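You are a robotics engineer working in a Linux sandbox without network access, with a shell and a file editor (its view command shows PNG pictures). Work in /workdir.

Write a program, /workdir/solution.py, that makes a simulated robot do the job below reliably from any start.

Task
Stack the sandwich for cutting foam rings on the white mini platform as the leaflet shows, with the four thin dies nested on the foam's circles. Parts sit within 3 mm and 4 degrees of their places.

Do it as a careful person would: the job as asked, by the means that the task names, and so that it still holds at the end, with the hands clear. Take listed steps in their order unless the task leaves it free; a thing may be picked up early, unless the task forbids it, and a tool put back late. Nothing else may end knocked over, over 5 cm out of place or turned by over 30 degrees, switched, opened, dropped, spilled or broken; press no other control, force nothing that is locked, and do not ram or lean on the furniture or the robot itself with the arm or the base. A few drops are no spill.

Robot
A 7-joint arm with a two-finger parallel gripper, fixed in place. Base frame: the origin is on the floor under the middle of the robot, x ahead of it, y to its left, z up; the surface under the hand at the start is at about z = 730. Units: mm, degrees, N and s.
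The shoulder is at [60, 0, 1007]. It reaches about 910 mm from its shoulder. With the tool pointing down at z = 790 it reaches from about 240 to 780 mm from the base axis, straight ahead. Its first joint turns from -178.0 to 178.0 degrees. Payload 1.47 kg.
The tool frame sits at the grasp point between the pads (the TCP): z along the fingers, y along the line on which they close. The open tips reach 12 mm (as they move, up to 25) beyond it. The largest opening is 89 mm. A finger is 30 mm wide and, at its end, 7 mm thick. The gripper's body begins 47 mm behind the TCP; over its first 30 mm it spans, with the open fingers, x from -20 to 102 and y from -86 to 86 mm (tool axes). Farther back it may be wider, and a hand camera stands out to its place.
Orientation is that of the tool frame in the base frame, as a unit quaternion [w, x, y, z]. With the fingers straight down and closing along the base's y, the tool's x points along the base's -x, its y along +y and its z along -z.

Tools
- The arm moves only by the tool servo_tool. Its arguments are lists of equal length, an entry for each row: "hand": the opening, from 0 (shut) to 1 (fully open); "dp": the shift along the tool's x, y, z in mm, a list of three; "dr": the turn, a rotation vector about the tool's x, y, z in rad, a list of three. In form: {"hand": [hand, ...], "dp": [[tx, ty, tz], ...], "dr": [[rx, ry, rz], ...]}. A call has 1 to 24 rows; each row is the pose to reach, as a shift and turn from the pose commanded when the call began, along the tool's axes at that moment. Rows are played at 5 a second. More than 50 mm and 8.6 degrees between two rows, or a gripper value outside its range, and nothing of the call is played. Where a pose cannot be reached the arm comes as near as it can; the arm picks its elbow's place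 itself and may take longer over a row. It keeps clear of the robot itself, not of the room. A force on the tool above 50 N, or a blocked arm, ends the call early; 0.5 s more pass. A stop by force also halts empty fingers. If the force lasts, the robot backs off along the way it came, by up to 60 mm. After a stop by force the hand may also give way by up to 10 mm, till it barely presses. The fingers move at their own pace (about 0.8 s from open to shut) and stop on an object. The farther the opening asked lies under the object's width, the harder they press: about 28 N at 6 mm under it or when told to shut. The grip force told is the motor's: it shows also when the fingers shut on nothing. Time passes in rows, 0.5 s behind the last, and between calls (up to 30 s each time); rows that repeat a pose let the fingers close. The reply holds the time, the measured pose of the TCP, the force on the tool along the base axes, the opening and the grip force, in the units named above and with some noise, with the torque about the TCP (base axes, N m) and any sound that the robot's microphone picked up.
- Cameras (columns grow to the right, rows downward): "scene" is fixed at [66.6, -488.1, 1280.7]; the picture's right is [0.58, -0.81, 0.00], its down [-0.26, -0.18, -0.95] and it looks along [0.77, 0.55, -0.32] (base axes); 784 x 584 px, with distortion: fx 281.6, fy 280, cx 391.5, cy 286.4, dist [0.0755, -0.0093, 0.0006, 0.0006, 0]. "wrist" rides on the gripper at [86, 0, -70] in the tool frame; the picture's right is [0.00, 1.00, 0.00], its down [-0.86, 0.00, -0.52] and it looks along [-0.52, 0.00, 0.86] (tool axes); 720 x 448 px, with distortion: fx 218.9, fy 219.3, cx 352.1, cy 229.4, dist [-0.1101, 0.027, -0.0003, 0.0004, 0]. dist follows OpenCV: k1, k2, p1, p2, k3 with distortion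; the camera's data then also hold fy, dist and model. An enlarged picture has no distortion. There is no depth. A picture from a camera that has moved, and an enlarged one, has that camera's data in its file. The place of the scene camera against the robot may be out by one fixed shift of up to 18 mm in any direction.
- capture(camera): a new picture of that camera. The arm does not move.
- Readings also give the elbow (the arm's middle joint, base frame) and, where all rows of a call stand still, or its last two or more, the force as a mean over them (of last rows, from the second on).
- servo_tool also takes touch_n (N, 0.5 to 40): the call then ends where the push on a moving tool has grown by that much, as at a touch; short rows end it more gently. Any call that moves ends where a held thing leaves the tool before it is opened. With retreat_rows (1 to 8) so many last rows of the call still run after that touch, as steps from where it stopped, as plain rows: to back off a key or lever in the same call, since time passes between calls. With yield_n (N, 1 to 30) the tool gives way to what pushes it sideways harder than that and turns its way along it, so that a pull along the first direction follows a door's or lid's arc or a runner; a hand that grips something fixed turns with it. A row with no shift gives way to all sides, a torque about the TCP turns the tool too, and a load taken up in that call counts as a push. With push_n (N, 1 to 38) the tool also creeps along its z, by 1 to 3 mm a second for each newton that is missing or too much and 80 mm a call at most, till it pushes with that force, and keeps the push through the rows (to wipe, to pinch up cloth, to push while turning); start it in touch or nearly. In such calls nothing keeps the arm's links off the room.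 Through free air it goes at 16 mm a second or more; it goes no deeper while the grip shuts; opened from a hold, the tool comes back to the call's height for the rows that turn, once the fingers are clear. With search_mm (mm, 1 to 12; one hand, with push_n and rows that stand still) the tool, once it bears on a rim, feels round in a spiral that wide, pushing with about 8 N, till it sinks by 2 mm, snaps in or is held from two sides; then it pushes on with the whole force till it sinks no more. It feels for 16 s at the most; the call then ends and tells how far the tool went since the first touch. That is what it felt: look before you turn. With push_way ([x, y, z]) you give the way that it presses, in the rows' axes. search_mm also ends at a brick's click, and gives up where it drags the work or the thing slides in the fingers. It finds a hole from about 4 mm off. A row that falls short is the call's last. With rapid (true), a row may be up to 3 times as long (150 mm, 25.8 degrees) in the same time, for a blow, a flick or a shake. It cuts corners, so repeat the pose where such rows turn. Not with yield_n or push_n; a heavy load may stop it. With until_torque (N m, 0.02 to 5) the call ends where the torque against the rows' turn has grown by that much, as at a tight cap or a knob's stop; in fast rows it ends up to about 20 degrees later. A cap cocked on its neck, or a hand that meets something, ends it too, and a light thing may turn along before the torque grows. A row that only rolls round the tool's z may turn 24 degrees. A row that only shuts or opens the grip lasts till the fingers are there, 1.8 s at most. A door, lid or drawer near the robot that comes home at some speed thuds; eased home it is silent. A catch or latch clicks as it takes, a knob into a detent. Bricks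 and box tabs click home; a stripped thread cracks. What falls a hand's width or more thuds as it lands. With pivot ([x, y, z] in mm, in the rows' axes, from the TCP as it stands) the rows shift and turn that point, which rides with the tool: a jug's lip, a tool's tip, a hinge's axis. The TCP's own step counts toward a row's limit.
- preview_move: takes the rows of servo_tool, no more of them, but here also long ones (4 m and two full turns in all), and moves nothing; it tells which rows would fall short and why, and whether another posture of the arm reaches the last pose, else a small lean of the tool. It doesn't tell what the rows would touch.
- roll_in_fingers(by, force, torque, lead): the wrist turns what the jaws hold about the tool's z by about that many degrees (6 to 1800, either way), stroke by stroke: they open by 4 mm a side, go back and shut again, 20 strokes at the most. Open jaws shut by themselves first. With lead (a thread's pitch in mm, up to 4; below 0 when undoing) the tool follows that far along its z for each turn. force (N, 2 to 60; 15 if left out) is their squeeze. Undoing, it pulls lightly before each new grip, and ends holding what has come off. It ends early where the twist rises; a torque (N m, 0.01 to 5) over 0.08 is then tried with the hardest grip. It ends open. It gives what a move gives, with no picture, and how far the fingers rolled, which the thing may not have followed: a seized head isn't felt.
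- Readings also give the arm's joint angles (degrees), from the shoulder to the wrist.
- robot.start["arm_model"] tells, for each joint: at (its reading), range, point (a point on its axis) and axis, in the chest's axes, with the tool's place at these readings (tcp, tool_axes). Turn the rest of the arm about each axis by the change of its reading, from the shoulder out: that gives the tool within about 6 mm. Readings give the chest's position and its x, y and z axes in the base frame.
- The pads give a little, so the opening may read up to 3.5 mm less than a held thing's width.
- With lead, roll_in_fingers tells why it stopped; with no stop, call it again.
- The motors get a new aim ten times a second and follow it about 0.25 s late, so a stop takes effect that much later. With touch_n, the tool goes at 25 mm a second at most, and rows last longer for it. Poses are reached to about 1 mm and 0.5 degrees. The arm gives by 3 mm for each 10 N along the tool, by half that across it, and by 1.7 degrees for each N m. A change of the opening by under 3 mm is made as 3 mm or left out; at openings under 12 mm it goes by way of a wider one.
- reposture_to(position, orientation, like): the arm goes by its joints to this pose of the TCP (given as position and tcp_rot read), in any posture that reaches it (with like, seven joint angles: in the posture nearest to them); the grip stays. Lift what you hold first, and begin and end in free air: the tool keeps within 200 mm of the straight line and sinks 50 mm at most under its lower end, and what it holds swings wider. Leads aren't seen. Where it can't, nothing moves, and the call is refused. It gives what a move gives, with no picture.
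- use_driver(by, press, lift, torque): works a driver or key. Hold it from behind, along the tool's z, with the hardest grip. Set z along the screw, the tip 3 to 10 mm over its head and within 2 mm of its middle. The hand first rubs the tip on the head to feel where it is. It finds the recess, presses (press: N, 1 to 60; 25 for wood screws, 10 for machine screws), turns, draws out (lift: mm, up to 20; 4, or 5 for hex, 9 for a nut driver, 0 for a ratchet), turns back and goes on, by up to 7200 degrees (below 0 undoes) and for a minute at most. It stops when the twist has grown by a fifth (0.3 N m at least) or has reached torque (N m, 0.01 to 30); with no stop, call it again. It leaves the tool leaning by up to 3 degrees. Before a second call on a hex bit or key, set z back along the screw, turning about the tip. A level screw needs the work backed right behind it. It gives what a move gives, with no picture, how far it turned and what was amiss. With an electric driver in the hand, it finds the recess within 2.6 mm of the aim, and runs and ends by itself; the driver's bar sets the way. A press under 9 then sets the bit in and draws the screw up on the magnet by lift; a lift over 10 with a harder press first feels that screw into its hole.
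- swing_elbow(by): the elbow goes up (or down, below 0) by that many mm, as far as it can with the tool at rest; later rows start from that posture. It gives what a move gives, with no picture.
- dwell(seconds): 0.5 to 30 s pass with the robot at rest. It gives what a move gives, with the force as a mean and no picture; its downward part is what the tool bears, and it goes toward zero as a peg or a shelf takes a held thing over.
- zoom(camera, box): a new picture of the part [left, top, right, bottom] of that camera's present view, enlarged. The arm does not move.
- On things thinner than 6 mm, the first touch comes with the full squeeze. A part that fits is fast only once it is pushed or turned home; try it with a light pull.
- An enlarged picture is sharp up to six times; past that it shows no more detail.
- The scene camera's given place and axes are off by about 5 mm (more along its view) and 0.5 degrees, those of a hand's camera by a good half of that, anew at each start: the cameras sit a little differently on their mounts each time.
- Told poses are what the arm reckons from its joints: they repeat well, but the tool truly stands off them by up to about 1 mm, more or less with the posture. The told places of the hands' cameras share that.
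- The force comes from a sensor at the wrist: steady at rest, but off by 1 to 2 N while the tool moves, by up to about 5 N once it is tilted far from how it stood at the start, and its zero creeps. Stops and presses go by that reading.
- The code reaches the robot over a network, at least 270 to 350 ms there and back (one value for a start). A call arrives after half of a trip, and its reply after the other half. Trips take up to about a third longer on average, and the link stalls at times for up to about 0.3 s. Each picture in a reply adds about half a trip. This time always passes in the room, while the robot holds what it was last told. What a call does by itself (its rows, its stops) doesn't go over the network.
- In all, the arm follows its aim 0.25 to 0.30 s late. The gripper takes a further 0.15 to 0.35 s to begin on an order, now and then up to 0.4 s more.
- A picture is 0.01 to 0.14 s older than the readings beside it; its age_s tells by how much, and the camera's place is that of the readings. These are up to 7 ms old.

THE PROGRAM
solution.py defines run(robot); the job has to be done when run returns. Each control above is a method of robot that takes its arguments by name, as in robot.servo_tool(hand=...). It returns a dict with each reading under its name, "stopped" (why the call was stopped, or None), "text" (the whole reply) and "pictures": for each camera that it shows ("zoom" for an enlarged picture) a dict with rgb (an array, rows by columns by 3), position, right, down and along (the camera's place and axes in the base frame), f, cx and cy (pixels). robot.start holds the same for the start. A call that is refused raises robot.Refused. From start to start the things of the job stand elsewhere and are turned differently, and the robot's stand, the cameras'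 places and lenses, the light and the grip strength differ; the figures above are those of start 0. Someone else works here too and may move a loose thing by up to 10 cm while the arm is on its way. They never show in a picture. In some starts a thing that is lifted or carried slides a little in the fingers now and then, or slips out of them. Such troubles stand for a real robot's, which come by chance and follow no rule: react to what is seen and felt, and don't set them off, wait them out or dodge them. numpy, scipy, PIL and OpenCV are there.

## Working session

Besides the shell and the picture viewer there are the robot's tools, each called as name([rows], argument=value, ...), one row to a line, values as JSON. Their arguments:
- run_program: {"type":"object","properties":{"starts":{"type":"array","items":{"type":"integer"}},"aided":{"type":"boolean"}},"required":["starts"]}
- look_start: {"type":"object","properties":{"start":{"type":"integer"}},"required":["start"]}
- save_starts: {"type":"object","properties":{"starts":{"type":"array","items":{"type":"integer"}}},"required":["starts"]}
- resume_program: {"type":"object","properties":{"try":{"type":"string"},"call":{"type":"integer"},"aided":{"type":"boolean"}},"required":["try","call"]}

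Start 0 reads:
clock: 0.0
position: [406.5, 148.5, 1021.7]
tcp_rot: [0.0, 0.0, 1.0, 0.0]
contact_force: [0.0, 0.0, 0.0]
torque: [0.0, 0.0, 0.0]
gripper_width: 88.7
finger_force: 0.1
joint angles: [72.9, -27.4, -41.3, 126.9, -18.3, 75.1, -140.2]
elbow: [64.0, -105.2, 1285.0]
chest position: [0.1, 0.1, 1007.1]
chest axes: [[1.0, 0.0004, 0.0], [-0.0004, 1.0, 0.0], [0.0, 0.0, 1.0]]
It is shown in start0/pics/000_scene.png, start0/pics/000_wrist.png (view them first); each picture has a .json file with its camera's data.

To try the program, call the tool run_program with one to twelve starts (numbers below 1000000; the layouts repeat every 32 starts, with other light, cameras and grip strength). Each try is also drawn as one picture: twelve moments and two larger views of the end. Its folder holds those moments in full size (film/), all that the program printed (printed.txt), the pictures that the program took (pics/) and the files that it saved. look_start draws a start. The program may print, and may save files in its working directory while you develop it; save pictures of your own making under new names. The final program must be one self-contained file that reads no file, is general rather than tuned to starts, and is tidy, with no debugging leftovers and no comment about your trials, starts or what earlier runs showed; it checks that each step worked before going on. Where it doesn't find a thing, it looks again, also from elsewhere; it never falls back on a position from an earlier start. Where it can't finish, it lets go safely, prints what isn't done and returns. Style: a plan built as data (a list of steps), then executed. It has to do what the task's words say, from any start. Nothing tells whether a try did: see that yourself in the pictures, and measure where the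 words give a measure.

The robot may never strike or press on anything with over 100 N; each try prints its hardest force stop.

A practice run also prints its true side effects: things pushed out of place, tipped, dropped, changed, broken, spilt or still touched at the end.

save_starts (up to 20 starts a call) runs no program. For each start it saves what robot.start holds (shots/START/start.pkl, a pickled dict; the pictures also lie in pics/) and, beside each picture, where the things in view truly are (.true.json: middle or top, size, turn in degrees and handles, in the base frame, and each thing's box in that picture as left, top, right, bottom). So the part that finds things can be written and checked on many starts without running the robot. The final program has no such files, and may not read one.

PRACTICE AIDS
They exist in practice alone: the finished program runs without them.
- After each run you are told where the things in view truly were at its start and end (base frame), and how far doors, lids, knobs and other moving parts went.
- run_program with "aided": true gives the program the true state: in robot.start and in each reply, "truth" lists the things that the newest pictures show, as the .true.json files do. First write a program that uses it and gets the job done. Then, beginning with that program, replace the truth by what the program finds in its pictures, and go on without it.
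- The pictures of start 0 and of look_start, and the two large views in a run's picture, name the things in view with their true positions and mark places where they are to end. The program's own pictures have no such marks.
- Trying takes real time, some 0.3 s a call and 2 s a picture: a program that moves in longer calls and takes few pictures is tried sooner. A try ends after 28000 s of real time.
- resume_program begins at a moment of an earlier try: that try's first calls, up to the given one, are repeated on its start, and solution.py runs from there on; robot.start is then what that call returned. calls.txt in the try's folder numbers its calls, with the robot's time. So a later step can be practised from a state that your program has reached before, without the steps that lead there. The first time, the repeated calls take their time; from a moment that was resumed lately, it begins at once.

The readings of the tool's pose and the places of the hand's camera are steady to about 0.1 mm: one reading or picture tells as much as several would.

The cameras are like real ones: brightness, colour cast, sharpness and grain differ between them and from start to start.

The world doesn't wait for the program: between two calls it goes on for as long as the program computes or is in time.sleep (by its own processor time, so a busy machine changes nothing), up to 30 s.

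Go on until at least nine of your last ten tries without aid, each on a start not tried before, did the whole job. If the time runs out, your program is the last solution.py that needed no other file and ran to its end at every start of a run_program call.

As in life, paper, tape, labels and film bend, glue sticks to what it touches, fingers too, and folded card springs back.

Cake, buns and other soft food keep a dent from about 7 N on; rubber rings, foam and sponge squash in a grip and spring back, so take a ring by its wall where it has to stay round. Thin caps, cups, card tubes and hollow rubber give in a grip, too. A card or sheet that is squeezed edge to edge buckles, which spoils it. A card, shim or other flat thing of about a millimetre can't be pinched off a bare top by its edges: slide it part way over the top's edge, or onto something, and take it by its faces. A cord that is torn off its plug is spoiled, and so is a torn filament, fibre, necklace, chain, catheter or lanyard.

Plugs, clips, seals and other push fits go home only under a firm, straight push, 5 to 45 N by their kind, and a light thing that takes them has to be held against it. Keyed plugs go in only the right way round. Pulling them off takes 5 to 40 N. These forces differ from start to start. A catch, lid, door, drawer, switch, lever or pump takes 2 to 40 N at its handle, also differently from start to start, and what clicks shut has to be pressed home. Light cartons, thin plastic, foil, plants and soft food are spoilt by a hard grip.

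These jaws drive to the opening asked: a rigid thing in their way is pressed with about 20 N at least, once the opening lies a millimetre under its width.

```bash
cd /workdir; ls -laR . | head -50; cat start0/pics/*.json; nproc; free -g; python3 -c "import cv2, scipy, numpy; print(cv2.__version__, scipy.__version__, numpy.__version__)"
```

```text
.:
total 16
drwxr-xr-x  4 agent agent 4096 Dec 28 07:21 .
drwxr-xr-x 22 root  root  4096 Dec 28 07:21 ..
drwxr-xr-x  2 agent agent 4096 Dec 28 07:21 pics
drwxr-xr-x  3 agent agent 4096 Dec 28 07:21 start0

./pics:
total 8
drwxr-xr-x 2 agent agent 4096 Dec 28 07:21 .
drwxr-xr-x 4 agent agent 4096 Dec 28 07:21 ..

./start0:
total 12
drwxr-xr-x 3 agent agent 4096 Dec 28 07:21 .
drwxr-xr-x 4 agent agent 4096 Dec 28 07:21 ..
drwxr-xr-x 2 agent agent 4096 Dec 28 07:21 pics

./start0/pics:
total 1060
drwxr-xr-x 2 agent agent   4096 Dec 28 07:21 .
drwxr-xr-x 3 agent agent   4096 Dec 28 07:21 ..
-rw-r--r-- 1 agent agent    273 Jan  1  1970 000_scene.json
-rw-r--r-- 1 agent agent 621279 Jan  1  1970 000_scene.png
-rw-r--r-- 1 agent agent    272 Jan  1  1970 000_wrist.json
-rw-r--r-- 1 agent agent 442977 Jan  1  1970 000_wrist.png
{"position": [66.6, -488.1, 1280.7], "right": [0.5835, -0.8121, 0.0], "down": [-0.2574, -0.1849, -0.9484], "along": [0.7703, 0.5534, -0.317], "f": 281.6, "cx": 391.5, "cy": 286.4, "fy": 280.0, "dist": [0.0755, -0.0093, 0.0006, 0.0006, 0], "model": "radial", "age_s": 0.061}{"position": [319.4, 150.6, 1091.7], "right": [-0.0004, 1.0, -0.0013], "down": [0.8568, 0.001, 0.5156], "along": [0.5156, -0.0009, -0.8568], "f": 218.9, "cx": 352.1, "cy": 229.4, "fy": 219.3, "dist": [-0.1101, 0.027, -0.0003, 0.0004, 0], "model": "radial", "age_s": 0.041}2
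               total        used        free      shared  buff/cache   available
Mem:               3           0           3           0           0           3
Swap:              0           0           0
4.12.0 1.16.1 2.3.5
```

View /workdir/start0/pics/000_scene.png

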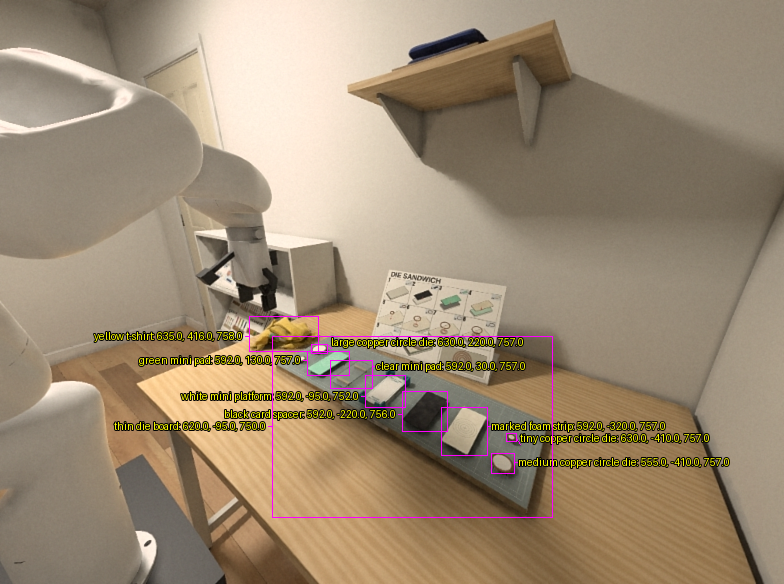

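View /workdir/start0/pics/000_wrist.png

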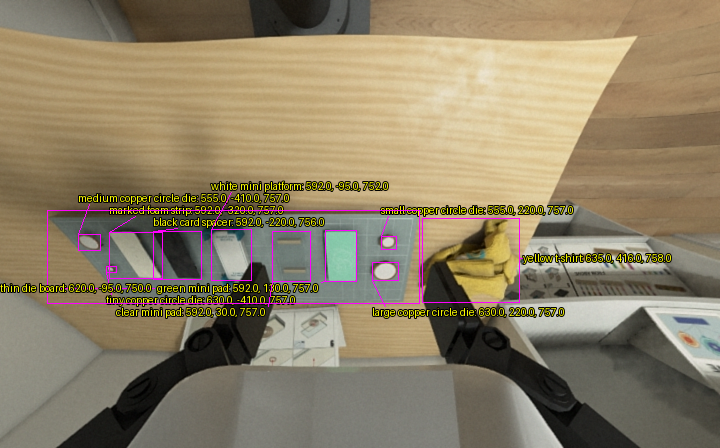

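save_starts(starts=[0,1,2,3,4,5,6,7,8,9,10,11,12,13,14,15])

```text
shots/0: start.pkl, pics/000_scene.true.json, pics/000_wrist.true.json
shots/1: start.pkl, pics/000_scene.true.json, pics/000_wrist.true.json
shots/2: start.pkl, pics/000_scene.true.json, pics/000_wrist.true.json
shots/3: start.pkl, pics/000_scene.true.json, pics/000_wrist.true.json
shots/4: start.pkl, pics/000_scene.true.json, pics/000_wrist.true.json
shots/5: start.pkl, pics/000_scene.true.json, pics/000_wrist.true.json
shots/6: start.pkl, pics/000_scene.true.json, pics/000_wrist.true.json
shots/7: start.pkl, pics/000_scene.true.json, pics/000_wrist.true.json
shots/8: start.pkl, pics/000_scene.true.json, pics/000_wrist.true.json
shots/9: start.pkl, pics/000_scene.true.json, pics/000_wrist.true.json
shots/10: start.pkl, pics/000_scene.true.json, pics/000_wrist.true.json
shots/11: start.pkl, pics/000_scene.true.json, pics/000_wrist.true.json
shots/12: start.pkl, pics/000_scene.true.json, pics/000_wrist.true.json
shots/13: start.pkl, pics/000_scene.true.json, pics/000_wrist.true.json
shots/14: start.pkl, pics/000_scene.true.json, pics/000_wrist.true.json
shots/15: start.pkl, pics/000_scene.true.json, pics/000_wrist.true.json
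```

look_start(start=1)

```text
clock: 0.0
position: [420.1, -329.3, 1053.4]
tcp_rot: [0.0, 0.0, 1.0, 0.0]
contact_force: [0.0, 0.0, 0.0]
torque: [0.0, 0.0, 0.0]
gripper_width: 88.9
finger_force: 0.0
joint angles: [-42.8, 1.7, 0.3, 100.8, 0.0, 77.6, 137.5]
elbow: [105.1, -41.1, 1298.0]
chest position: [0.0, -0.1, 1007.1]
chest axes: [[1.0, 0.0004, 0.0], [-0.0004, 1.0, 0.0], [0.0, 0.0, 1.0]]
pictures: runs/002_start1/pics/000_scene.png, runs/002_start1/pics/000_wrist.png
```

```bash
cd /workdir; cat shots/0/pics/000_scene.true.json; echo; cat shots/0/pics/000_wrist.true.json; echo; python3 -c "
import pickle
d=pickle.load(open('shots/0/start.pkl','rb'))
for k,v in d.items():
    if k=='pictures':
        for c,p in v.items(): print(c,{a:(b.shape if a=='rgb' else b) for a,b in p.items()})
    else: print(k,':',v)
"
```

```text
{"time_s": 0.0, "things": [{"name": "black card spacer", "centre": [592.0, -220.0, 756.0], "size": [58.0, 124.0, 1.0], "yaw": -90.0, "tilt": 0, "foot_top_z": [756.0, 757.0], "box": [402, 391, 447, 431]}, {"name": "green mini pad", "centre": [592.0, 130.0, 757.0], "size": [58.0, 124.0, 3.0], "yaw": -90.0, "tilt": 0, "foot_top_z": [756.0, 759.0], "box": [307, 351, 349, 375]}, {"name": "marked foam strip", "centre": [592.0, -320.0, 757.0], "size": [58.0, 124.0, 2.0], "yaw": -90.0, "tilt": 0, "foot_top_z": [756.0, 758.0], "box": [441, 407, 487, 455]}, {"name": "tiny copper circle die", "centre": [630.0, -410.0, 757.0], "size": [19.0, 19.0, 1.0], "yaw": -90.0, "tilt": 0, "foot_top_z": [756.0, 757.0], "box": [506, 433, 516, 441]}, {"name": "small copper circle die", "centre": [555.0, 220.0, 757.0], "size": [30.0, 30.0, 1.0], "yaw": -90.0, "tilt": 0, "foot_top_z": [756.0, 757.0]}, {"name": "medium copper circle die", "centre": [555.0, -410.0, 757.0], "size":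 [41.0, 41.0, 1.0], "yaw": -90.0, "tilt": 0, "foot_top_z": [756.0, 757.0], "box": [491, 453, 514, 473]}, {"name": "large copper circle die", "centre": [630.0, 220.0, 757.0], "size": [52.0, 52.0, 1.0], "yaw": -90.0, "tilt": 0, "foot_top_z": [756.0, 757.0], "box": [311, 344, 327, 353]}, {"name": "clear mini pad", "centre": [592.0, 30.0, 757.0], "size": [58.0, 124.0, 3.0], "yaw": -90.0, "tilt": 0, "foot_top_z": [756.0, 759.0], "box": [330, 360, 372, 388]}, {"name": "white mini platform", "centre": [592.0, -95.0, 752.0], "size": [58.0, 124.0, 10.0], "yaw": -90.0, "tilt": 0, "foot_top_z": [747.0, 757.0], "box": [365, 375, 405, 407]}, {"name": "thin die board", "centre": [620.0, -95.0, 750.0], "size": [740.0, 240.0, 40.0], "yaw": -90.0, "tilt": 0, "foot_top_z": [730.0, 770.0], "box": [272, 336, 552, 517]}, {"name": "yellow t-shirt", "centre": [635.0, 416.0, 758.0], "corners": [[518.0, 464.0, 737.0], [630.0, 317.0, 768.0], [726.0, 338.0, 743.0], [650.0, 527.0, 741.0]], "top_z": 803.0, "own_corners": [[698.0, 398.0, 732.0], [669.0, 485.0, 732.0], [639.0, 512.0, 731.0], [679.0, 334.0, 731.0]], "lies_open": 0.21, "neck": [535.0, 437.0, 732.0], "box": [249, 316, 318, 351]}]}
{"time_s": 0.0, "things": [{"name": "black card spacer", "centre": [592.0, -220.0, 756.0], "size": [58.0, 124.0, 1.0], "yaw": -90.0, "tilt": 0, "foot_top_z": [756.0, 757.0], "box": [153, 231, 201, 279]}, {"name": "green mini pad", "centre": [592.0, 130.0, 757.0], "size": [58.0, 124.0, 3.0], "yaw": -90.0, "tilt": 0, "foot_top_z": [756.0, 759.0], "box": [325, 230, 356, 281]}, {"name": "marked foam strip", "centre": [592.0, -320.0, 757.0], "size": [58.0, 124.0, 2.0], "yaw": -90.0, "tilt": 0, "foot_top_z": [756.0, 758.0], "box": [109, 232, 162, 278]}, {"name": "tiny copper circle die", "centre": [630.0, -410.0, 757.0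], "size": [19.0, 19.0, 1.0], "yaw": -90.0, "tilt": 0, "foot_top_z": [756.0, 757.0], "box": [106, 266, 116, 272]}, {"name": "small copper circle die", "centre": [555.0, 220.0, 757.0], "size": [30.0, 30.0, 1.0], "yaw": -90.0, "tilt": 0, "foot_top_z": [756.0, 757.0], "box": [381, 236, 396, 249]}, {"name": "medium copper circle die", "centre": [555.0, -410.0, 757.0], "size": [41.0, 41.0, 1.0], "yaw": -90.0, "tilt": 0, "foot_top_z": [756.0, 757.0], "box": [78, 234, 100, 250]}, {"name": "large copper circle die", "centre": [630.0, 220.0, 757.0], "size": [52.0, 52.0, 1.0], "yaw": -90.0, "tilt": 0, "foot_top_z": [756.0, 757.0], "box": [372, 262, 398, 280]}, {"name": "clear mini pad", "centre": [592.0, 30.0, 757.0], "size": [58.0, 124.0, 3.0], "yaw": -90.0, "tilt": 0, "foot_top_z": [756.0, 759.0], "box": [272, 231, 310, 281]}, {"name": "white mini platform", "centre": [592.0, -95.0, 752.0], "size": [58.0, 124.0, 10.0], "yaw": -90.0, "tilt": 0, "foot_top_z": [747.0, 757.0], "box": [211, 229, 251, 280]}, {"name": "thin die board", "centre": [620.0, -95.0, 750.0], "size": [740.0, 240.0, 40.0], "yaw": -90.0, "tilt": 0, "foot_top_z": [730.0, 770.0], "box": [47, 210, 419, 303]}, {"name": "yellow t-shirt", "centre": [635.0, 416.0, 758.0], "corners": [[518.0, 464.0, 737.0], [630.0, 317.0, 768.0], [726.0, 338.0, 743.0], [650.0, 527.0, 741.0]], "top_z": 803.0, "own_corners": [[698.0, 398.0, 732.0], [669.0, 485.0, 732.0], [639.0, 512.0, 731.0], [679.0, 334.0, 731.0]], "lies_open": 0.21, "neck": [535.0, 437.0, 732.0], "box": [422, 218, 519, 302]}]}
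stopped : None
text : clock: 0.0
position: [406.5, 148.5, 1021.7]
tcp_rot: [0.0, 0.0, 1.0, 0.0]
contact_force: [0.0, 0.0, 0.0]
torque: [0.0, 0.0, 0.0]
gripper_width: 88.7
finger_force: 0.1
joint angles: [72.9, -27.4, -41.3, 126.9, -18.3, 75.1, -140.2]
elbow: [64.0, -105.2, 1285.0]
chest position: [0.1, 0.1, 1007.1]
chest axes: [[1.0, 0.0004, 0.0], [-0.0004, 1.0, 0.0], [0.0, 0.0, 1.0]]
clock : 0.0
position : [406.5, 148.5, 1021.7]
tcp_rot : [0.0, 0.0, 1.0, 0.0]
contact_force : [0.0, 0.0, 0.0]
torque : [0.0, 0.0, 0.0]
gripper_width : 88.7
finger_force : 0.1
joint angles : [72.9, -27.4, -41.3, 126.9, -18.3, 75.1, -140.2]
elbow : [64.0, -105.2, 1285.0]
chest position : [0.1, 0.1, 1007.1]
chest axes : [[1.0, 0.0004, 0.0], [-0.0004, 1.0, 0.0], [0.0, 0.0, 1.0]]
scene {'position': array([  66.6, -488.1, 1280.7]), 'right': array([ 0.5835, -0.8121,  0.    ]), 'down': array([-0.2574, -0.1849, -0.9484]), 'along': array([ 0.7703,  0.5534, -0.317 ]), 'f': 281.6, 'cx': 391.5, 'cy': 286.4, 'fy': 280.0, 'dist': array([ 0.0755, -0.0093,  0.0006,  0.0006,  0.    ]), 'model': 'radial', 'age_s': 0.061, 'rgb': (584, 784, 3)}
wrist {'position': array([ 319.4,  150.6, 1091.7]), 'right': array([-4.0e-04,  1.0e+00, -1.3e-03]), 'down': array([0.8568, 0.001 , 0.5156]), 'along': array([ 0.5156, -0.0009, -0.8568]), 'f': 218.9, 'cx': 352.1, 'cy': 229.4, 'fy': 219.3, 'dist': array([-0.1101,  0.027 , -0.0003,  0.0004,  0.    ]), 'model': 'radial', 'age_s': 0.041, 'rgb': (448, 720, 3)}
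arm_model : {'at': [72.91, -27.35, -41.29, 126.89, -18.3, 75.13, -140.16], 'range': [[-175.0, 175.0], [-116.0, 118.0], [-175.0, 175.0], [-3.0, 181.0], [-175.0, 175.0], [-95.0, 178.0], [-175.0, 175.0]], 'point': [[60.0, 0.0, 0.0], [60.0, 0.0, 0.0], [20.4, -128.7, 260.2], [63.8, -105.4, 278.4], [348.2, 100.0, 261.4], [348.2, 100.0, 261.4], [406.5, 148.6, 164.4]], 'axis': [[0.0, 0.0, 1.0], [-0.9559, 0.2938, 0.0], [-0.135, -0.4392, 0.8882], [-0.5461, 0.781, 0.3031], [0.7423, 0.6188, -0.2571], [-0.6404, 0.768, -0.0004], [-0.0002, -0.0006, -1.0]], 'slides': [False, False, False, False, False, False, False], 'tcp': [406.5, 148.5, 14.6], 'tool_axes': [[-1.0, 0.0003, 0.0002], [0.0003, 1.0, -0.0006], [-0.0002, -0.0006, -1.0]]}
```

View /workdir/runs/002_start1/pics/000_scene.png

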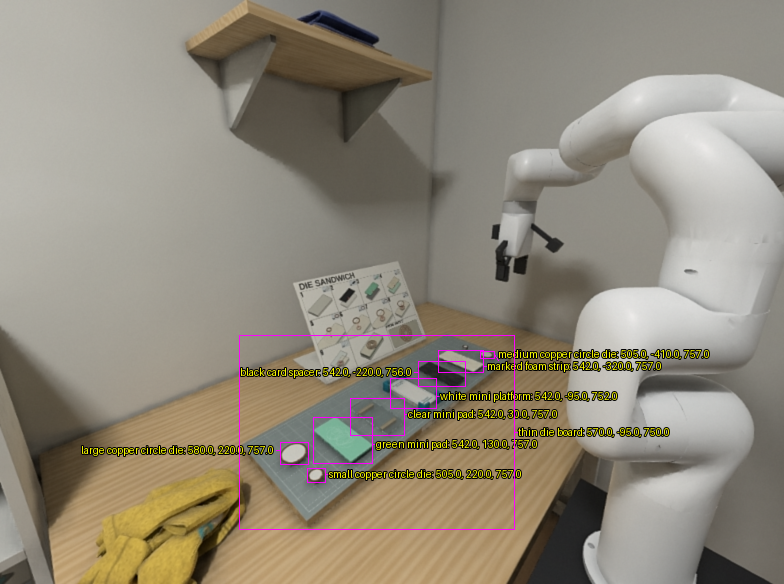

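View /workdir/runs/002_start1/pics/000_wrist.png

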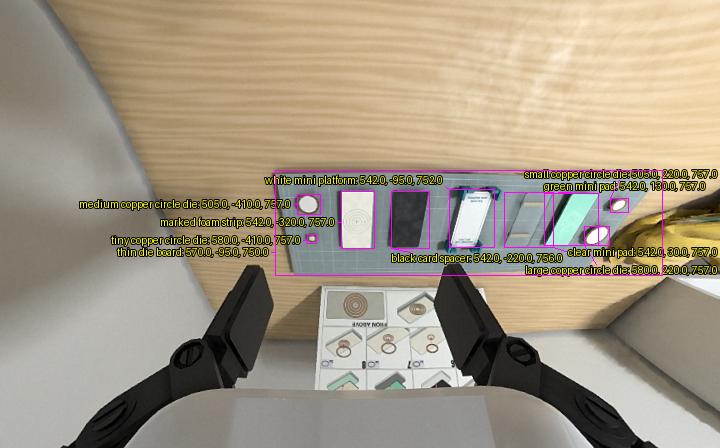

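```bash
cd /workdir; cat > tab.py <<'E'
import json,pickle,sys,numpy as np
for s in map(int,sys.argv[1:]):
    d=pickle.load(open(f'shots/{s}/start.pkl','rb'))
    T={}
    for c in('scene','wrist'):
        for t in json.load(open(f'shots/{s}/pics/000_{c}.true.json'))['things']: T[t['name']]=t
    print('==',s,d['position'],d['tcp_rot'],d['joint angles'],'chest',d['chest position'], 'scene',d['scene']['position'], d['wrist']['f'])
    for n,t in T.items(): print('   ',n,t['centre'],t.get('size'),t.get('yaw'),t.get('foot_top_z'))
E
python3 tab.py 1 2 3 4 5 6 7
```

```text
Traceback (most recent call last):
  File "/workdir/tab.py", line 7, in <module>
    print('==',s,d['position'],d['tcp_rot'],d['joint angles'],'chest',d['chest position'], 'scene',d['scene']['position'], d['wrist']['f'])
                                                                                                   ~^^^^^^^^^
KeyError: 'scene'
```

save_starts(starts=[16,17,18,19,20,21,22,23,24,25,26,27,28,29,30,31])

```text
shots/16: start.pkl, pics/000_scene.true.json, pics/000_wrist.true.json
shots/17: start.pkl, pics/000_scene.true.json, pics/000_wrist.true.json
shots/18: start.pkl, pics/000_scene.true.json, pics/000_wrist.true.json
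shots/19: start.pkl, pics/000_scene.true.json, pics/000_wrist.true.json
shots/20: start.pkl, pics/000_scene.true.json, pics/000_wrist.true.json
shots/21: start.pkl, pics/000_scene.true.json, pics/000_wrist.true.json
shots/22: start.pkl, pics/000_scene.true.json, pics/000_wrist.true.json
shots/23: start.pkl, pics/000_scene.true.json, pics/000_wrist.true.json
shots/24: start.pkl, pics/000_scene.true.json, pics/000_wrist.true.json
shots/25: start.pkl, pics/000_scene.true.json, pics/000_wrist.true.json
shots/26: start.pkl, pics/000_scene.true.json, pics/000_wrist.true.json
shots/27: start.pkl, pics/000_scene.true.json, pics/000_wrist.true.json
shots/28: start.pkl, pics/000_scene.true.json, pics/000_wrist.true.json
shots/29: start.pkl, pics/000_scene.true.json, pics/000_wrist.true.json
shots/30: start.pkl, pics/000_scene.true.json, pics/000_wrist.true.json
shots/31: start.pkl, pics/000_scene.true.json, pics/000_wrist.true.json
```

```bash
cd /workdir; cat > tab.py <<'E'
import json,pickle,sys,numpy as np
for s in map(int,sys.argv[1:]):
    d=pickle.load(open(f'shots/{s}/start.pkl','rb'))
    T={}
    for c in('scene','wrist'):
        for t in json.load(open(f'shots/{s}/pics/000_{c}.true.json'))['things']: T[t['name']]=t
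    print('==',s,d['position'],d['tcp_rot'],'chest',d['chest position'][2], 'scene',d['pictures']['scene']['position'], d['pictures']['wrist']['f'])
    print('   ',' | '.join(f"{n.split()[0]} {[int(v) for v in t['centre']]} {t.get('yaw')}" for n,t in T.items()))
E
python3 tab.py $(seq 0 31)
```

```text
== 0 [406.5, 148.5, 1021.7] [0.0, 0.0, 1.0, 0.0] chest 1007.1 scene [  66.6 -488.1 1280.7] 218.9
    black [592, -220, 756] -90.0 | green [592, 130, 757] -90.0 | marked [592, -320, 757] -90.0 | tiny [630, -410, 757] -90.0 | small [555, 220, 757] -90.0 | medium [555, -410, 757] -90.0 | large [630, 220, 757] -90.0 | clear [592, 30, 757] -90.0 | white [592, -95, 752] -90.0 | thin [620, -95, 750] -90.0 | yellow [635, 416, 758] None
== 1 [420.1, -329.3, 1053.4] [0.0, 0.0, 1.0, 0.0] chest 1007.1 scene [  64.2  485.1 1281.1] 218.9
    black [542, -220, 756] -90.0 | green [542, 130, 757] -90.0 | marked [542, -320, 757] -90.0 | tiny [580, -410, 757] -90.0 | small [505, 220, 757] -90.0 | medium [505, -410, 757] -90.0 | large [580, 220, 757] -90.0 | clear [542, 30, 757] -90.0 | white [542, -95, 752] -90.0 | thin [570, -95, 750] -90.0
== 2 [93.7, 407.5, 1000.1] [0.0, 0.0, 1.0, 0.001] chest 1007.0 scene [ 397.   642.  1267.8] 218.9
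    black [574, 334, 756] -45.0 | green [327, 581, 757] -45.0 | marked [645, 263, 757] -45.0 | tiny [735, 226, 757] -45.0 | small [237, 619, 757] -45.0 | medium [682, 173, 757] -45.0 | large [290, 672, 757] -45.0 | clear [397, 511, 757] -45.0
== 3 [409.5, -342.5, 1040.3] [0.0, 0.0, 1.0, 0.0] chest 1007.0 scene [ 231.1  486.1 1275.4] 218.9
    black [592, -270, 756] -90.0 | green [592, 80, 757] -90.0 | marked [592, -370, 757] -90.0 | small [555, 170, 757] -90.0 | medium [555, -460, 757] -90.0 | large [630, 170, 757] -90.0 | clear [592, -20, 757] -90.0 | white [592, -145, 752] -90.0 | thin [620, -145, 750] -90.0
== 4 [425.5, -322.4, 1069.8] [-0.001, -0.001, 1.0, 0.0] chest 1006.9 scene [  51.9  484.9 1432.3] 218.9
    black [592, -320, 756] -90.0 | green [592, 30, 757] -90.0 | marked [592, -420, 757] -90.0 | small [555, 120, 757] -90.0 | medium [555, -510, 757] -90.0 | large [630, 120, 757] -90.0 | clear [592, -70, 757] -90.0 | white [592, -195, 752] -90.0 | thin [620, -195, 750] -90.0
== 5 [372.2, 5.6, 1073.4] [0.0, 0.0, 1.0, 0.0] chest 1007.0 scene [ 228.  -481.4 1280.4] 218.9
    black [680, 228, 756] -45.0 | green [433, 475, 757] -45.0 | marked [751, 157, 757] -45.0 | tiny [841, 120, 757] -45.0 | small [343, 513, 757] -45.0 | medium [788, 67, 757] -45.0 | large [396, 566, 757] -45.0 | clear [503, 404, 757] -45.0
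== 6 [462.3, 24.0, 1016.3] [0.0, -0.001, 1.0, 0.0] chest 1007.1 scene [  63.9  642.7 1272.8] 218.9
    black [542, -320, 756] -90.0 | green [542, 30, 757] -90.0 | marked [542, -420, 757] -90.0 | tiny [580, -510, 757] -90.0 | small [505, 120, 757] -90.0 | medium [505, -510, 757] -90.0 | large [580, 120, 757] -90.0 | clear [542, -70, 757] -90.0 | white [542, -195, 752] -90.0 | thin [570, -195, 750] -90.0 | yellow [585, 316, 758] None | die [833, -107, 863] -89.0
== 7 [284.0, 444.8, 1004.7] [0.0, 0.0, 1.0, -0.001] chest 1007.2 scene [  48.1 -483.9 1273.4] 218.9
    black [539, 369, 756] -45.0 | green [291, 617, 757] -45.0 | marked [610, 298, 757] -45.0 | small [202, 654, 757] -45.0 | medium [647, 209, 757] -45.0 | large [255, 707, 757] -45.0 | clear [362, 546, 757] -45.0 | white [450, 457, 752] -45.0 | thin [470, 477, 750] -45.0
== 8 [386.4, 284.2, 1057.7] [0.0, 0.0, 1.0, 0.0] chest 1007.0 scene [  57.4 -483.2 1436.3] 218.9
    black [610, 298, 756] -45.0 | green [362, 546, 757] -45.0 | marked [680, 228, 757] -45.0 | small [272, 583, 757] -45.0 | medium [718, 138, 757] -45.0 | large [325, 636, 757] -45.0 | clear [433, 475, 757] -45.0 | white [521, 387, 752] -45.0 | thin [541, 407, 750] -45.0
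== 9 [281.9, -259.0, 1081.3] [0.0, 0.0, 1.0, 0.0] chest 1006.8 scene [  61.7  638.7 1433.5] 218.9
    black [542, -220, 756] -90.0 | green [542, 130, 757] -90.0 | marked [542, -320, 757] -90.0 | small [505, 220, 757] -90.0 | medium [505, -410, 757] -90.0 | large [580, 220, 757] -90.0 | clear [542, 30, 757] -90.0
== 10 [452.2, -142.4, 1011.8] [0.0, 0.0, 1.0, 0.0] chest 1007.0 scene [  63.3  641.6 1432.9] 218.9
    black [592, -120, 756] -90.0 | green [592, 230, 757] -90.0 | marked [592, -220, 757] -90.0 | tiny [630, -310, 757] -90.0 | small [555, 320, 757] -90.0 | medium [555, -310, 757] -90.0 | large [630, 320, 757] -90.0 | clear [592, 130, 757] -90.0 | white [592, 5, 752] -90.0 | thin [620, 5, 750] -90.0
== 11 [210.6, 411.9, 1074.7] [0.0, 0.002, 1.0, -0.001] chest 1007.0 scene [ 223.9  639.9 1269. ] 218.9
    black [574, 334, 756] -45.0 | green [327, 581, 757] -45.0 | marked [645, 263, 757] -45.0 | tiny [735, 226, 757] -45.0 | small [237, 619, 757] -45.0 | medium [682, 173, 757] -45.0 | large [290, 672, 757] -45.0 | clear [397, 511, 757] -45.0 | white [486, 422, 752] -45.0 | thin [506, 442, 750] -45.0
== 12 [376.7, -104.5, 1070.2] [-0.001, 0.001, 1.0, 0.0] chest 1007.0 scene [  68.4 -642.2 1279.8] 218.9
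    black [542, -270, 756] -90.0 | green [542, 80, 757] -90.0 | marked [542, -370, 757] -90.0 | tiny [580, -460, 757] -90.0 | small [505, 170, 757] -90.0 | medium [505, -460, 757] -90.0 | large [580, 170, 757] -90.0 | clear [542, -20, 757] -90.0 | white [542, -145, 752] -90.0 | thin [570, -145, 750] -90.0
== 13 [460.5, 43.4, 1002.6] [0.0, 0.0, 1.0, 0.0] chest 1006.9 scene [ 220.6 -478.8 1283.8] 218.9
    black [645, 263, 756] -45.0 | green [397, 511, 757] -45.0 | marked [716, 192, 757] -45.0 | tiny [806, 156, 757] -45.0 | medium [753, 103, 757] -45.0 | large [361, 601, 757] -45.0 | clear [468, 440, 757] -45.0 | white [556, 351, 752] -45.0 | thin [576, 371, 750] -45.0
== 14 [493.9, -202.8, 998.0] [0.0, 0.0, 1.0, 0.0] chest 1006.9 scene [  54.4  635.4 1432.2] 218.9
    black [592, -270, 756] -90.0 | green [592, 80, 757] -90.0 | marked [592, -370, 757] -90.0 | tiny [630, -460, 757] -90.0 | small [555, 170, 757] -90.0 | medium [555, -460, 757] -90.0 | large [630, 170, 757] -90.0 | clear [592, -20, 757] -90.0 | white [592, -145, 752] -90.0 | thin [620, -145, 750] -90.0 | die [878, -184, 863] -90.0
== 15 [517.0, 3.8, 990.2] [0.0, 0.0, 1.0, 0.0] chest 1007.1 scene [  62.5  494.2 1431. ] 218.9
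    black [592, -220, 756] -90.0 | green [592, 130, 757] -90.0 | marked [592, -320, 757] -90.0 | tiny [630, -410, 757] -90.0 | small [555, 220, 757] -90.0 | medium [555, -410, 757] -90.0 | large [630, 220, 757] -90.0 | clear [592, 30, 757] -90.0 | white [592, -95, 752] -90.0 | thin [620, -95, 750] -90.0 | die [885, -90, 863] -92.0
== 16 [374.8, -271.5, 1092.8] [0.0, 0.0, 1.0, 0.0] chest 1006.8 scene [ 234.6  635.6 1280.7] 218.9
    black [592, -220, 756] -90.0 | green [592, 130, 757] -90.0 | marked [592, -320, 757] -90.0 | small [555, 220, 757] -90.0 | medium [555, -410, 757] -90.0 | large [630, 220, 757] -90.0 | clear [592, 30, 757] -90.0 | white [592, -95, 752] -90.0
== 17 [187.5, 481.5, 1074.2] [0.0, 0.0, 1.0, 0.0] chest 1007.1 scene [ 397.5  645.4 1426.7] 218.9
    black [574, 334, 756] -45.0 | green [327, 581, 757] -45.0 | marked [645, 263, 757] -45.0 | tiny [735, 226, 757] -45.0 | small [237, 619, 757] -45.0 | medium [682, 173, 757] -45.0 | large [290, 672, 757] -45.0 | clear [397, 511, 757] -45.0 | white [486, 422, 752] -45.0
== 18 [431.4, -168.0, 1030.6] [0.0, 0.0, 1.0, 0.0] chest 1007.2 scene [  65.6  643.3 1274.4] 218.9
    black [592, -170, 756] -90.0 | green [592, 180, 757] -90.0 | marked [592, -270, 757] -90.0 | tiny [630, -360, 757] -90.0 | small [555, 270, 757] -90.0 | medium [555, -360, 757] -90.0 | large [630, 270, 757] -90.0 | clear [592, 80, 757] -90.0 | white [592, -45, 752] -90.0 | thin [620, -45, 750] -90.0
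== 19 [236.2, 398.8, 988.6] [0.0, 0.001, 1.0, 0.0] chest 1007.2 scene [  60.2 -637.1 1433.7] 218.9
    black [610, 298, 756] -45.0 | green [362, 546, 757] -45.0 | marked [680, 228, 757] -45.0 | small [272, 583, 757] -45.0 | large [325, 636, 757] -45.0 | clear [433, 475, 757] -45.0 | white [521, 387, 752] -45.0 | thin [541, 407, 750] -45.0 | yellow [190, 778, 758] None
== 20 [350.9, 304.2, 990.6] [0.0, 0.0, 1.0, 0.0] chest 1007.1 scene [  61.3 -489.2 1272.7] 218.9
    black [592, -220, 756] -90.0 | green [592, 130, 757] -90.0 | marked [592, -320, 757] -90.0 | tiny [630, -410, 757] -90.0 | small [555, 220, 757] -90.0 | medium [555, -410, 757] -90.0 | large [630, 220, 757] -90.0 | clear [592, 30, 757] -90.0 | yellow [635, 416, 758] None
== 21 [245.2, 362.9, 1044.6] [0.0, 0.0, 1.0, 0.0] chest 1007.0 scene [ 229.3  641.2 1270.2] 218.9
    black [610, 298, 756] -45.0 | green [362, 546, 757] -45.0 | marked [680, 228, 757] -45.0 | tiny [771, 191, 757] -45.0 | small [272, 583, 757] -45.0 | medium [718, 138, 757] -45.0 | large [325, 636, 757] -45.0 | clear [433, 475, 757] -45.0 | white [521, 387, 752] -45.0 | thin [541, 407, 750] -45.0
== 22 [411.1, 272.4, 1092.1] [0.0, 0.0, 1.0, 0.0] chest 1007.0 scene [  60.1  642.3 1430.2] 218.9
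    black [539, 369, 756] -45.0 | green [291, 617, 757] -45.0 | marked [610, 298, 757] -45.0 | small [202, 654, 757] -45.0 | medium [647, 209, 757] -45.0 | large [255, 707, 757] -45.0 | clear [362, 546, 757] -45.0 | white [450, 457, 752] -45.0 | thin [470, 477, 750] -45.0
== 23 [409.3, 162.1, 1036.0] [0.0, -0.001, 1.0, -0.001] chest 1006.9 scene [  57.6  481.7 1279. ] 218.9
    black [592, -270, 756] -90.0 | green [592, 80, 757] -90.0 | marked [592, -370, 757] -90.0 | tiny [630, -460, 757] -90.0 | small [555, 170, 757] -90.0 | medium [555, -460, 757] -90.0 | large [630, 170, 757] -90.0 | clear [592, -20, 757] -90.0 | yellow [635, 366, 758] None
== 24 [283.3, -248.7, 1030.1] [0.0, -0.002, 1.0, -0.002] chest 1006.9 scene [  61.   632.7 1281.1] 218.9
    black [592, -170, 756] -90.0 | green [592, 180, 757] -90.0 | marked [592, -270, 757] -90.0 | small [555, 270, 757] -90.0 | medium [555, -360, 757] -90.0 | large [630, 270, 757] -90.0 | clear [592, 80, 757] -90.0
== 25 [447.9, -291.0, 1012.9] [0.0, 0.0, 1.0, 0.0] chest 1006.9 scene [  63.6  494.8 1431.8] 218.9
    black [542, -320, 756] -90.0 | green [542, 30, 757] -90.0 | marked [542, -420, 757] -90.0 | tiny [580, -510, 757] -90.0 | small [505, 120, 757] -90.0 | medium [505, -510, 757] -90.0 | large [580, 120, 757] -90.0 | clear [542, -70, 757] -90.0 | white [542, -195, 752] -90.0 | thin [570, -195, 750] -90.0 | die [839, -292, 863] -83.0
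== 26 [436.7, -155.7, 1073.4] [0.001, 0.001, 1.0, -0.002] chest 1006.9 scene [  65.3  486.1 1281.8] 218.9
    black [592, -120, 756] -90.0 | green [592, 230, 757] -90.0 | marked [592, -220, 757] -90.0 | small [555, 320, 757] -90.0 | medium [555, -310, 757] -90.0 | large [630, 320, 757] -90.0 | clear [592, 130, 757] -90.0 | white [592, 5, 752] -90.0 | thin [620, 5, 750] -90.0
== 27 [437.7, 305.2, 993.8] [0.001, 0.0, 1.0, -0.001] chest 1006.8 scene [ 230.7  645.2 1269.5] 218.9
    black [539, 369, 756] -45.0 | green [291, 617, 757] -45.0 | marked [610, 298, 757] -45.0 | tiny [700, 262, 757] -45.0 | small [202, 654, 757] -45.0 | medium [647, 209, 757] -45.0 | large [255, 707, 757] -45.0 | clear [362, 546, 757] -45.0 | white [450, 457, 752] -45.0 | thin [470, 477, 750] -45.0 | die [728, 590, 863] -47.0
== 28 [138.0, 508.2, 1051.4] [0.0, 0.0, 1.0, 0.0] chest 1006.9 scene [ 220.2 -481.7 1276.1] 218.9
    black [574, 334, 756] -45.0 | green [327, 581, 757] -45.0 | marked [645, 263, 757] -45.0 | tiny [735, 226, 757] -45.0 | small [237, 619, 757] -45.0 | medium [682, 173, 757] -45.0 | large [290, 672, 757] -45.0 | clear [397, 511, 757] -45.0 | yellow [155, 814, 758] None
== 29 [413.2, 338.4, 1039.7] [0.001, 0.0, 1.0, 0.0] chest 1006.9 scene [ 230.8  644.3 1269.9] 218.9
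    black [539, 369, 756] -45.0 | green [291, 617, 757] -45.0 | marked [610, 298, 757] -45.0 | tiny [700, 262, 757] -45.0 | small [202, 654, 757] -45.0 | medium [647, 209, 757] -45.0 | large [255, 707, 757] -45.0 | clear [362, 546, 757] -45.0 | white [450, 457, 752] -45.0 | thin [470, 477, 750] -45.0
== 30 [336.6, -402.9, 1090.8] [0.0, -0.001, 1.0, 0.0] chest 1007.1 scene [  67.9 -641.6 1279. ] 218.9
    black [592, -270, 756] -90.0 | green [592, 80, 757] -90.0 | marked [592, -370, 757] -90.0 | tiny [630, -460, 757] -90.0 | small [555, 170, 757] -90.0 | medium [555, -460, 757] -90.0 | large [630, 170, 757] -90.0 | clear [592, -20, 757] -90.0
== 31 [444.4, -131.2, 1032.9] [0.0, -0.002, 1.0, 0.0] chest 1007.0 scene [ 403.4 -634.4 1273.2] 218.9
    black [592, -270, 756] -90.0 | green [592, 80, 757] -90.0 | marked [592, -370, 757] -90.0 | tiny [630, -460, 757] -90.0 | small [555, 170, 757] -90.0 | medium [555, -460, 757] -90.0 | large [630, 170, 757] -90.0 | clear [592, -20, 757] -90.0 | white [592, -145, 752] -90.0 | thin [620, -145, 750] -90.0
```

```bash
cd /workdir; cat > lib.py <<'E'
import math
import numpy as np
from scipy.spatial.transform import Rotation as Rot

def rot_of(q):
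    return Rot.from_quat([q[1], q[2], q[3], q[0]]).as_matrix()

def down(yaw, pitch=0.0):
    """Tool pointing down; camera looks outward along base direction yaw (deg)."""
    R0 = np.array([[-1., 0, 0], [0, 1, 0], [0, 0, -1]])
    return Rot.from_euler('z', yaw, degrees=True).as_matrix() @ R0 @ Rot.from_euler('y', pitch, degrees=True).as_matrix()

class Arm:
    def __init__(s, robot):
        s.r = robot
        s.last = robot.start
        s.p = np.array(robot.start['position'], float)
        s.R = rot_of(robot.start['tcp_rot'])
        s.hand = 1.0
    def go(s, p, R=None, hand=None, step=40, ang=7.5, hold=0, **kw):
        R = s.R if R is None else R
        hand = s.hand if hand is None else hand
        p = np.array(p, float)
        while True:
            d = s.R.T @ (p - s.p)
            rv = Rot.from_matrix(s.R.T @ R).as_rotvec()
            n = max(1, math.ceil(np.linalg.norm(d) / step), math.ceil(np.degrees(np.linalg.norm(rv)) / ang))
            m = min(n, 24 - hold)
            fr = [(i + 1) / n for i in range(m)]
            fr += [fr[-1]] * hold
            s.last = s.r.servo_tool(hand=[hand] * len(fr), dp=[(d * f).tolist() for f in fr], dr=[(rv * f).tolist() for f in fr], **kw)
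            s.hand = hand
            s.p = s.p + s.R @ d * fr[-1]
            s.R = s.R @ Rot.from_rotvec(rv * fr[-1]).as_matrix()
            if s.last['stopped']:
                s.p = np.array(s.last['position'], float); s.R = rot_of(s.last['tcp_rot'])
                return s.last
            if m == n: return s.last
E
cat > body.py <<'E'
def run(robot):
    a = Arm(robot)
    r = a.go([640, -95, 930], down(0, -40)); print(r['text']); print(r.keys(), r['pictures'].keys())
    r = robot.capture(camera='wrist'); print(r['text'])
    r = robot.zoom(camera='wrist', box=[200, 80, 520, 300]); print(r['text']); print({k:v for k,v in r['pictures']['zoom'].items() if k!='rgb'}, r['pictures']['zoom']['rgb'].shape)
    for y in (-410,-320,-220,-95,30,130,220):
        r = a.go([600, y, 830], down(0)); print(r['position'], r['clock'])
        robot.capture(camera='wrist')
E
cat lib.py body.py > solution.py
```

```text
(no output)
```

run_program(starts=[0], aided=true)

```text
start 0: the program ran to its end; ended at 19 s after 17 calls; force stops 0; side effects: none; picture: runs/004_start0/film.png
truly, at the start (base frame, mm): black card spacer middle [592.0, -220.0, 756.0], turned -90.0 degrees; green mini pad middle [592.0, 130.0, 757.0], turned -90.0 degrees; marked foam strip middle [592.0, -320.0, 757.0], turned -90.0 degrees; tiny copper circle die middle [630.0, -410.0, 757.0], turned -90.0 degrees; small copper circle die middle [555.0, 220.0, 757.0], turned -90.0 degrees; medium copper circle die middle [555.0, -410.0, 757.0], turned -90.0 degrees; large copper circle die middle [630.0, 220.0, 757.0], turned -90.0 degrees; clear mini pad middle [592.0, 30.0, 757.0], turned -90.0 degrees; white mini platform middle [592.0, -95.0, 752.0], turned -90.0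 degrees; thin die board middle [620.0, -95.0, 750.0], turned -90.0 degrees; yellow t-shirt middle [635.0, 416.0, 758.0], its own corners (two of the hem, then the upper outer ends) [[698.0, 398.0, 732.0], [669.0, 485.0, 732.0], [639.0, 512.0, 731.0], [679.0, 334.0, 731.0]], the middle of its top edge [535.0, 437.0, 732.0], 21% lying open
truly, at the end (base frame, mm): black card spacer middle [592.0, -220.0, 756.0], turned -90.0 degrees; green mini pad middle [592.0, 130.0, 757.0], turned -90.0 degrees; marked foam strip middle [592.0, -320.0, 757.0], turned -90.0 degrees; tiny copper circle die middle [630.0, -410.0, 757.0], turned -90.0 degrees; small copper circle die middle [555.0, 220.0, 757.0], turned -90.0 degrees; medium copper circle die middle [555.0, -410.0, 757.0], turned -90.0 degrees; large copper circle die middle [630.0, 220.0, 757.0], turned -90.0 degrees; clear mini pad middle [592.0, 30.0, 757.0], turned -90.0 degrees; yellow t-shirt middle [635.0, 416.0, 758.0], its own corners (two of the hem, then the upper outer ends) [[698.0, 398.0, 732.0], [669.0, 485.0, 732.0], [639.0, 512.0, 731.0], [679.0, 334.0, 731.0]], the middle of its top edge [535.0, 437.0, 732.0], 21% lying open; white mini platform middle [592.0, -95.0, 752.0], turned -90.0 degrees; thin die board middle [620.0, -95.0, 750.0], turned -90.0 degrees
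clock: 2.5
position: [640.0, -94.1, 929.8]
tcp_rot: [0.341, -0.002, 0.94, 0.001]
contact_force: [0.1, 0.3, 0.8]
torque: [-0.01, 0.07, -0.02]
gripper_width: 88.7
finger_force: 0.0
joint angles: [103.9, -22.4, -118.1, 127.3, -54.5, 6.1, -150.5]
elbow: [137.0, -118.9, 1269.1]
joints allow a turn about the tool's z of: [360.0, -40.0]
chest position: [0.1, 0.2, 1007.1]
chest axes: [[1.0, 0.0, 0.0], [0.0, 1.0, 0.0], [0.0, 0.0, 1.0]]
dict_keys(['stopped', 'text', 'clock', 'position', 'tcp_rot', 'contact_force', 'torque', 'gripper_width', 'finger_force', 'joint angles', 'elbow', "joints allow a turn about the tool's z of", 'chest position', 'chest axes', 'truth', 'pictures']) dict_keys([])
taken
1.87 times; it has an f, cx and cy of its own
{'position': array([527.7, -93.4, 928.3]), 'right': array([-2.3e-03,  1.0e+00, -6.0e-04]), 'down': array([0.3242, 0.0013, 0.946 ]), 'along': array([ 0.946 ,  0.002 , -0.3242]), 'f': 409.3, 'cx': 342.9, 'cy': 308.2, 'age_s': 0.024} (450, 720, 3)
[609.0, -330.5, 855.0] 6.0
[609.7, -239.8, 855.8] 7.8
[610.4, -139.9, 855.5] 9.7
[611.7, -15.2, 855.8] 11.7
[612.5, 109.2, 855.9] 13.7
[613.4, 209.4, 855.9] 16.3
[614.0, 297.9, 855.4] 18.2
```

```bash
cd /workdir; ls runs/004_start0 runs/004_start0/pics; cat runs/004_start0/calls.txt | cut -c1-600
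```

```text
runs/004_start0:
calls.txt
film
film.png
pics
printed.txt
solution.py

runs/004_start0/pics:
000_scene.json
000_scene.png
000_wrist.json
000_wrist.png
002_wrist.json
002_wrist.png
003_zoom.json
003_zoom.png
006_wrist.json
006_wrist.png
008_wrist.json
008_wrist.png
010_wrist.json
010_wrist.png
013_wrist.json
013_wrist.png
015_wrist.json
015_wrist.png
017_wrist.json
017_wrist.png
020_wrist.json
020_wrist.png
1 2.5 s servo_tool
2 2.8 s capture
3 3.2 s zoom
4 6.0 s servo_tool
5 6.3 s capture
6 7.8 s servo_tool
7 8.1 s capture
8 9.7 s servo_tool
9 9.9 s capture
10 11.7 s servo_tool
11 12.0 s capture
12 13.7 s servo_tool
13 14.0 s capture
14 16.3 s servo_tool
15 16.6 s capture
16 18.2 s servo_tool
17 18.4 s capture
```

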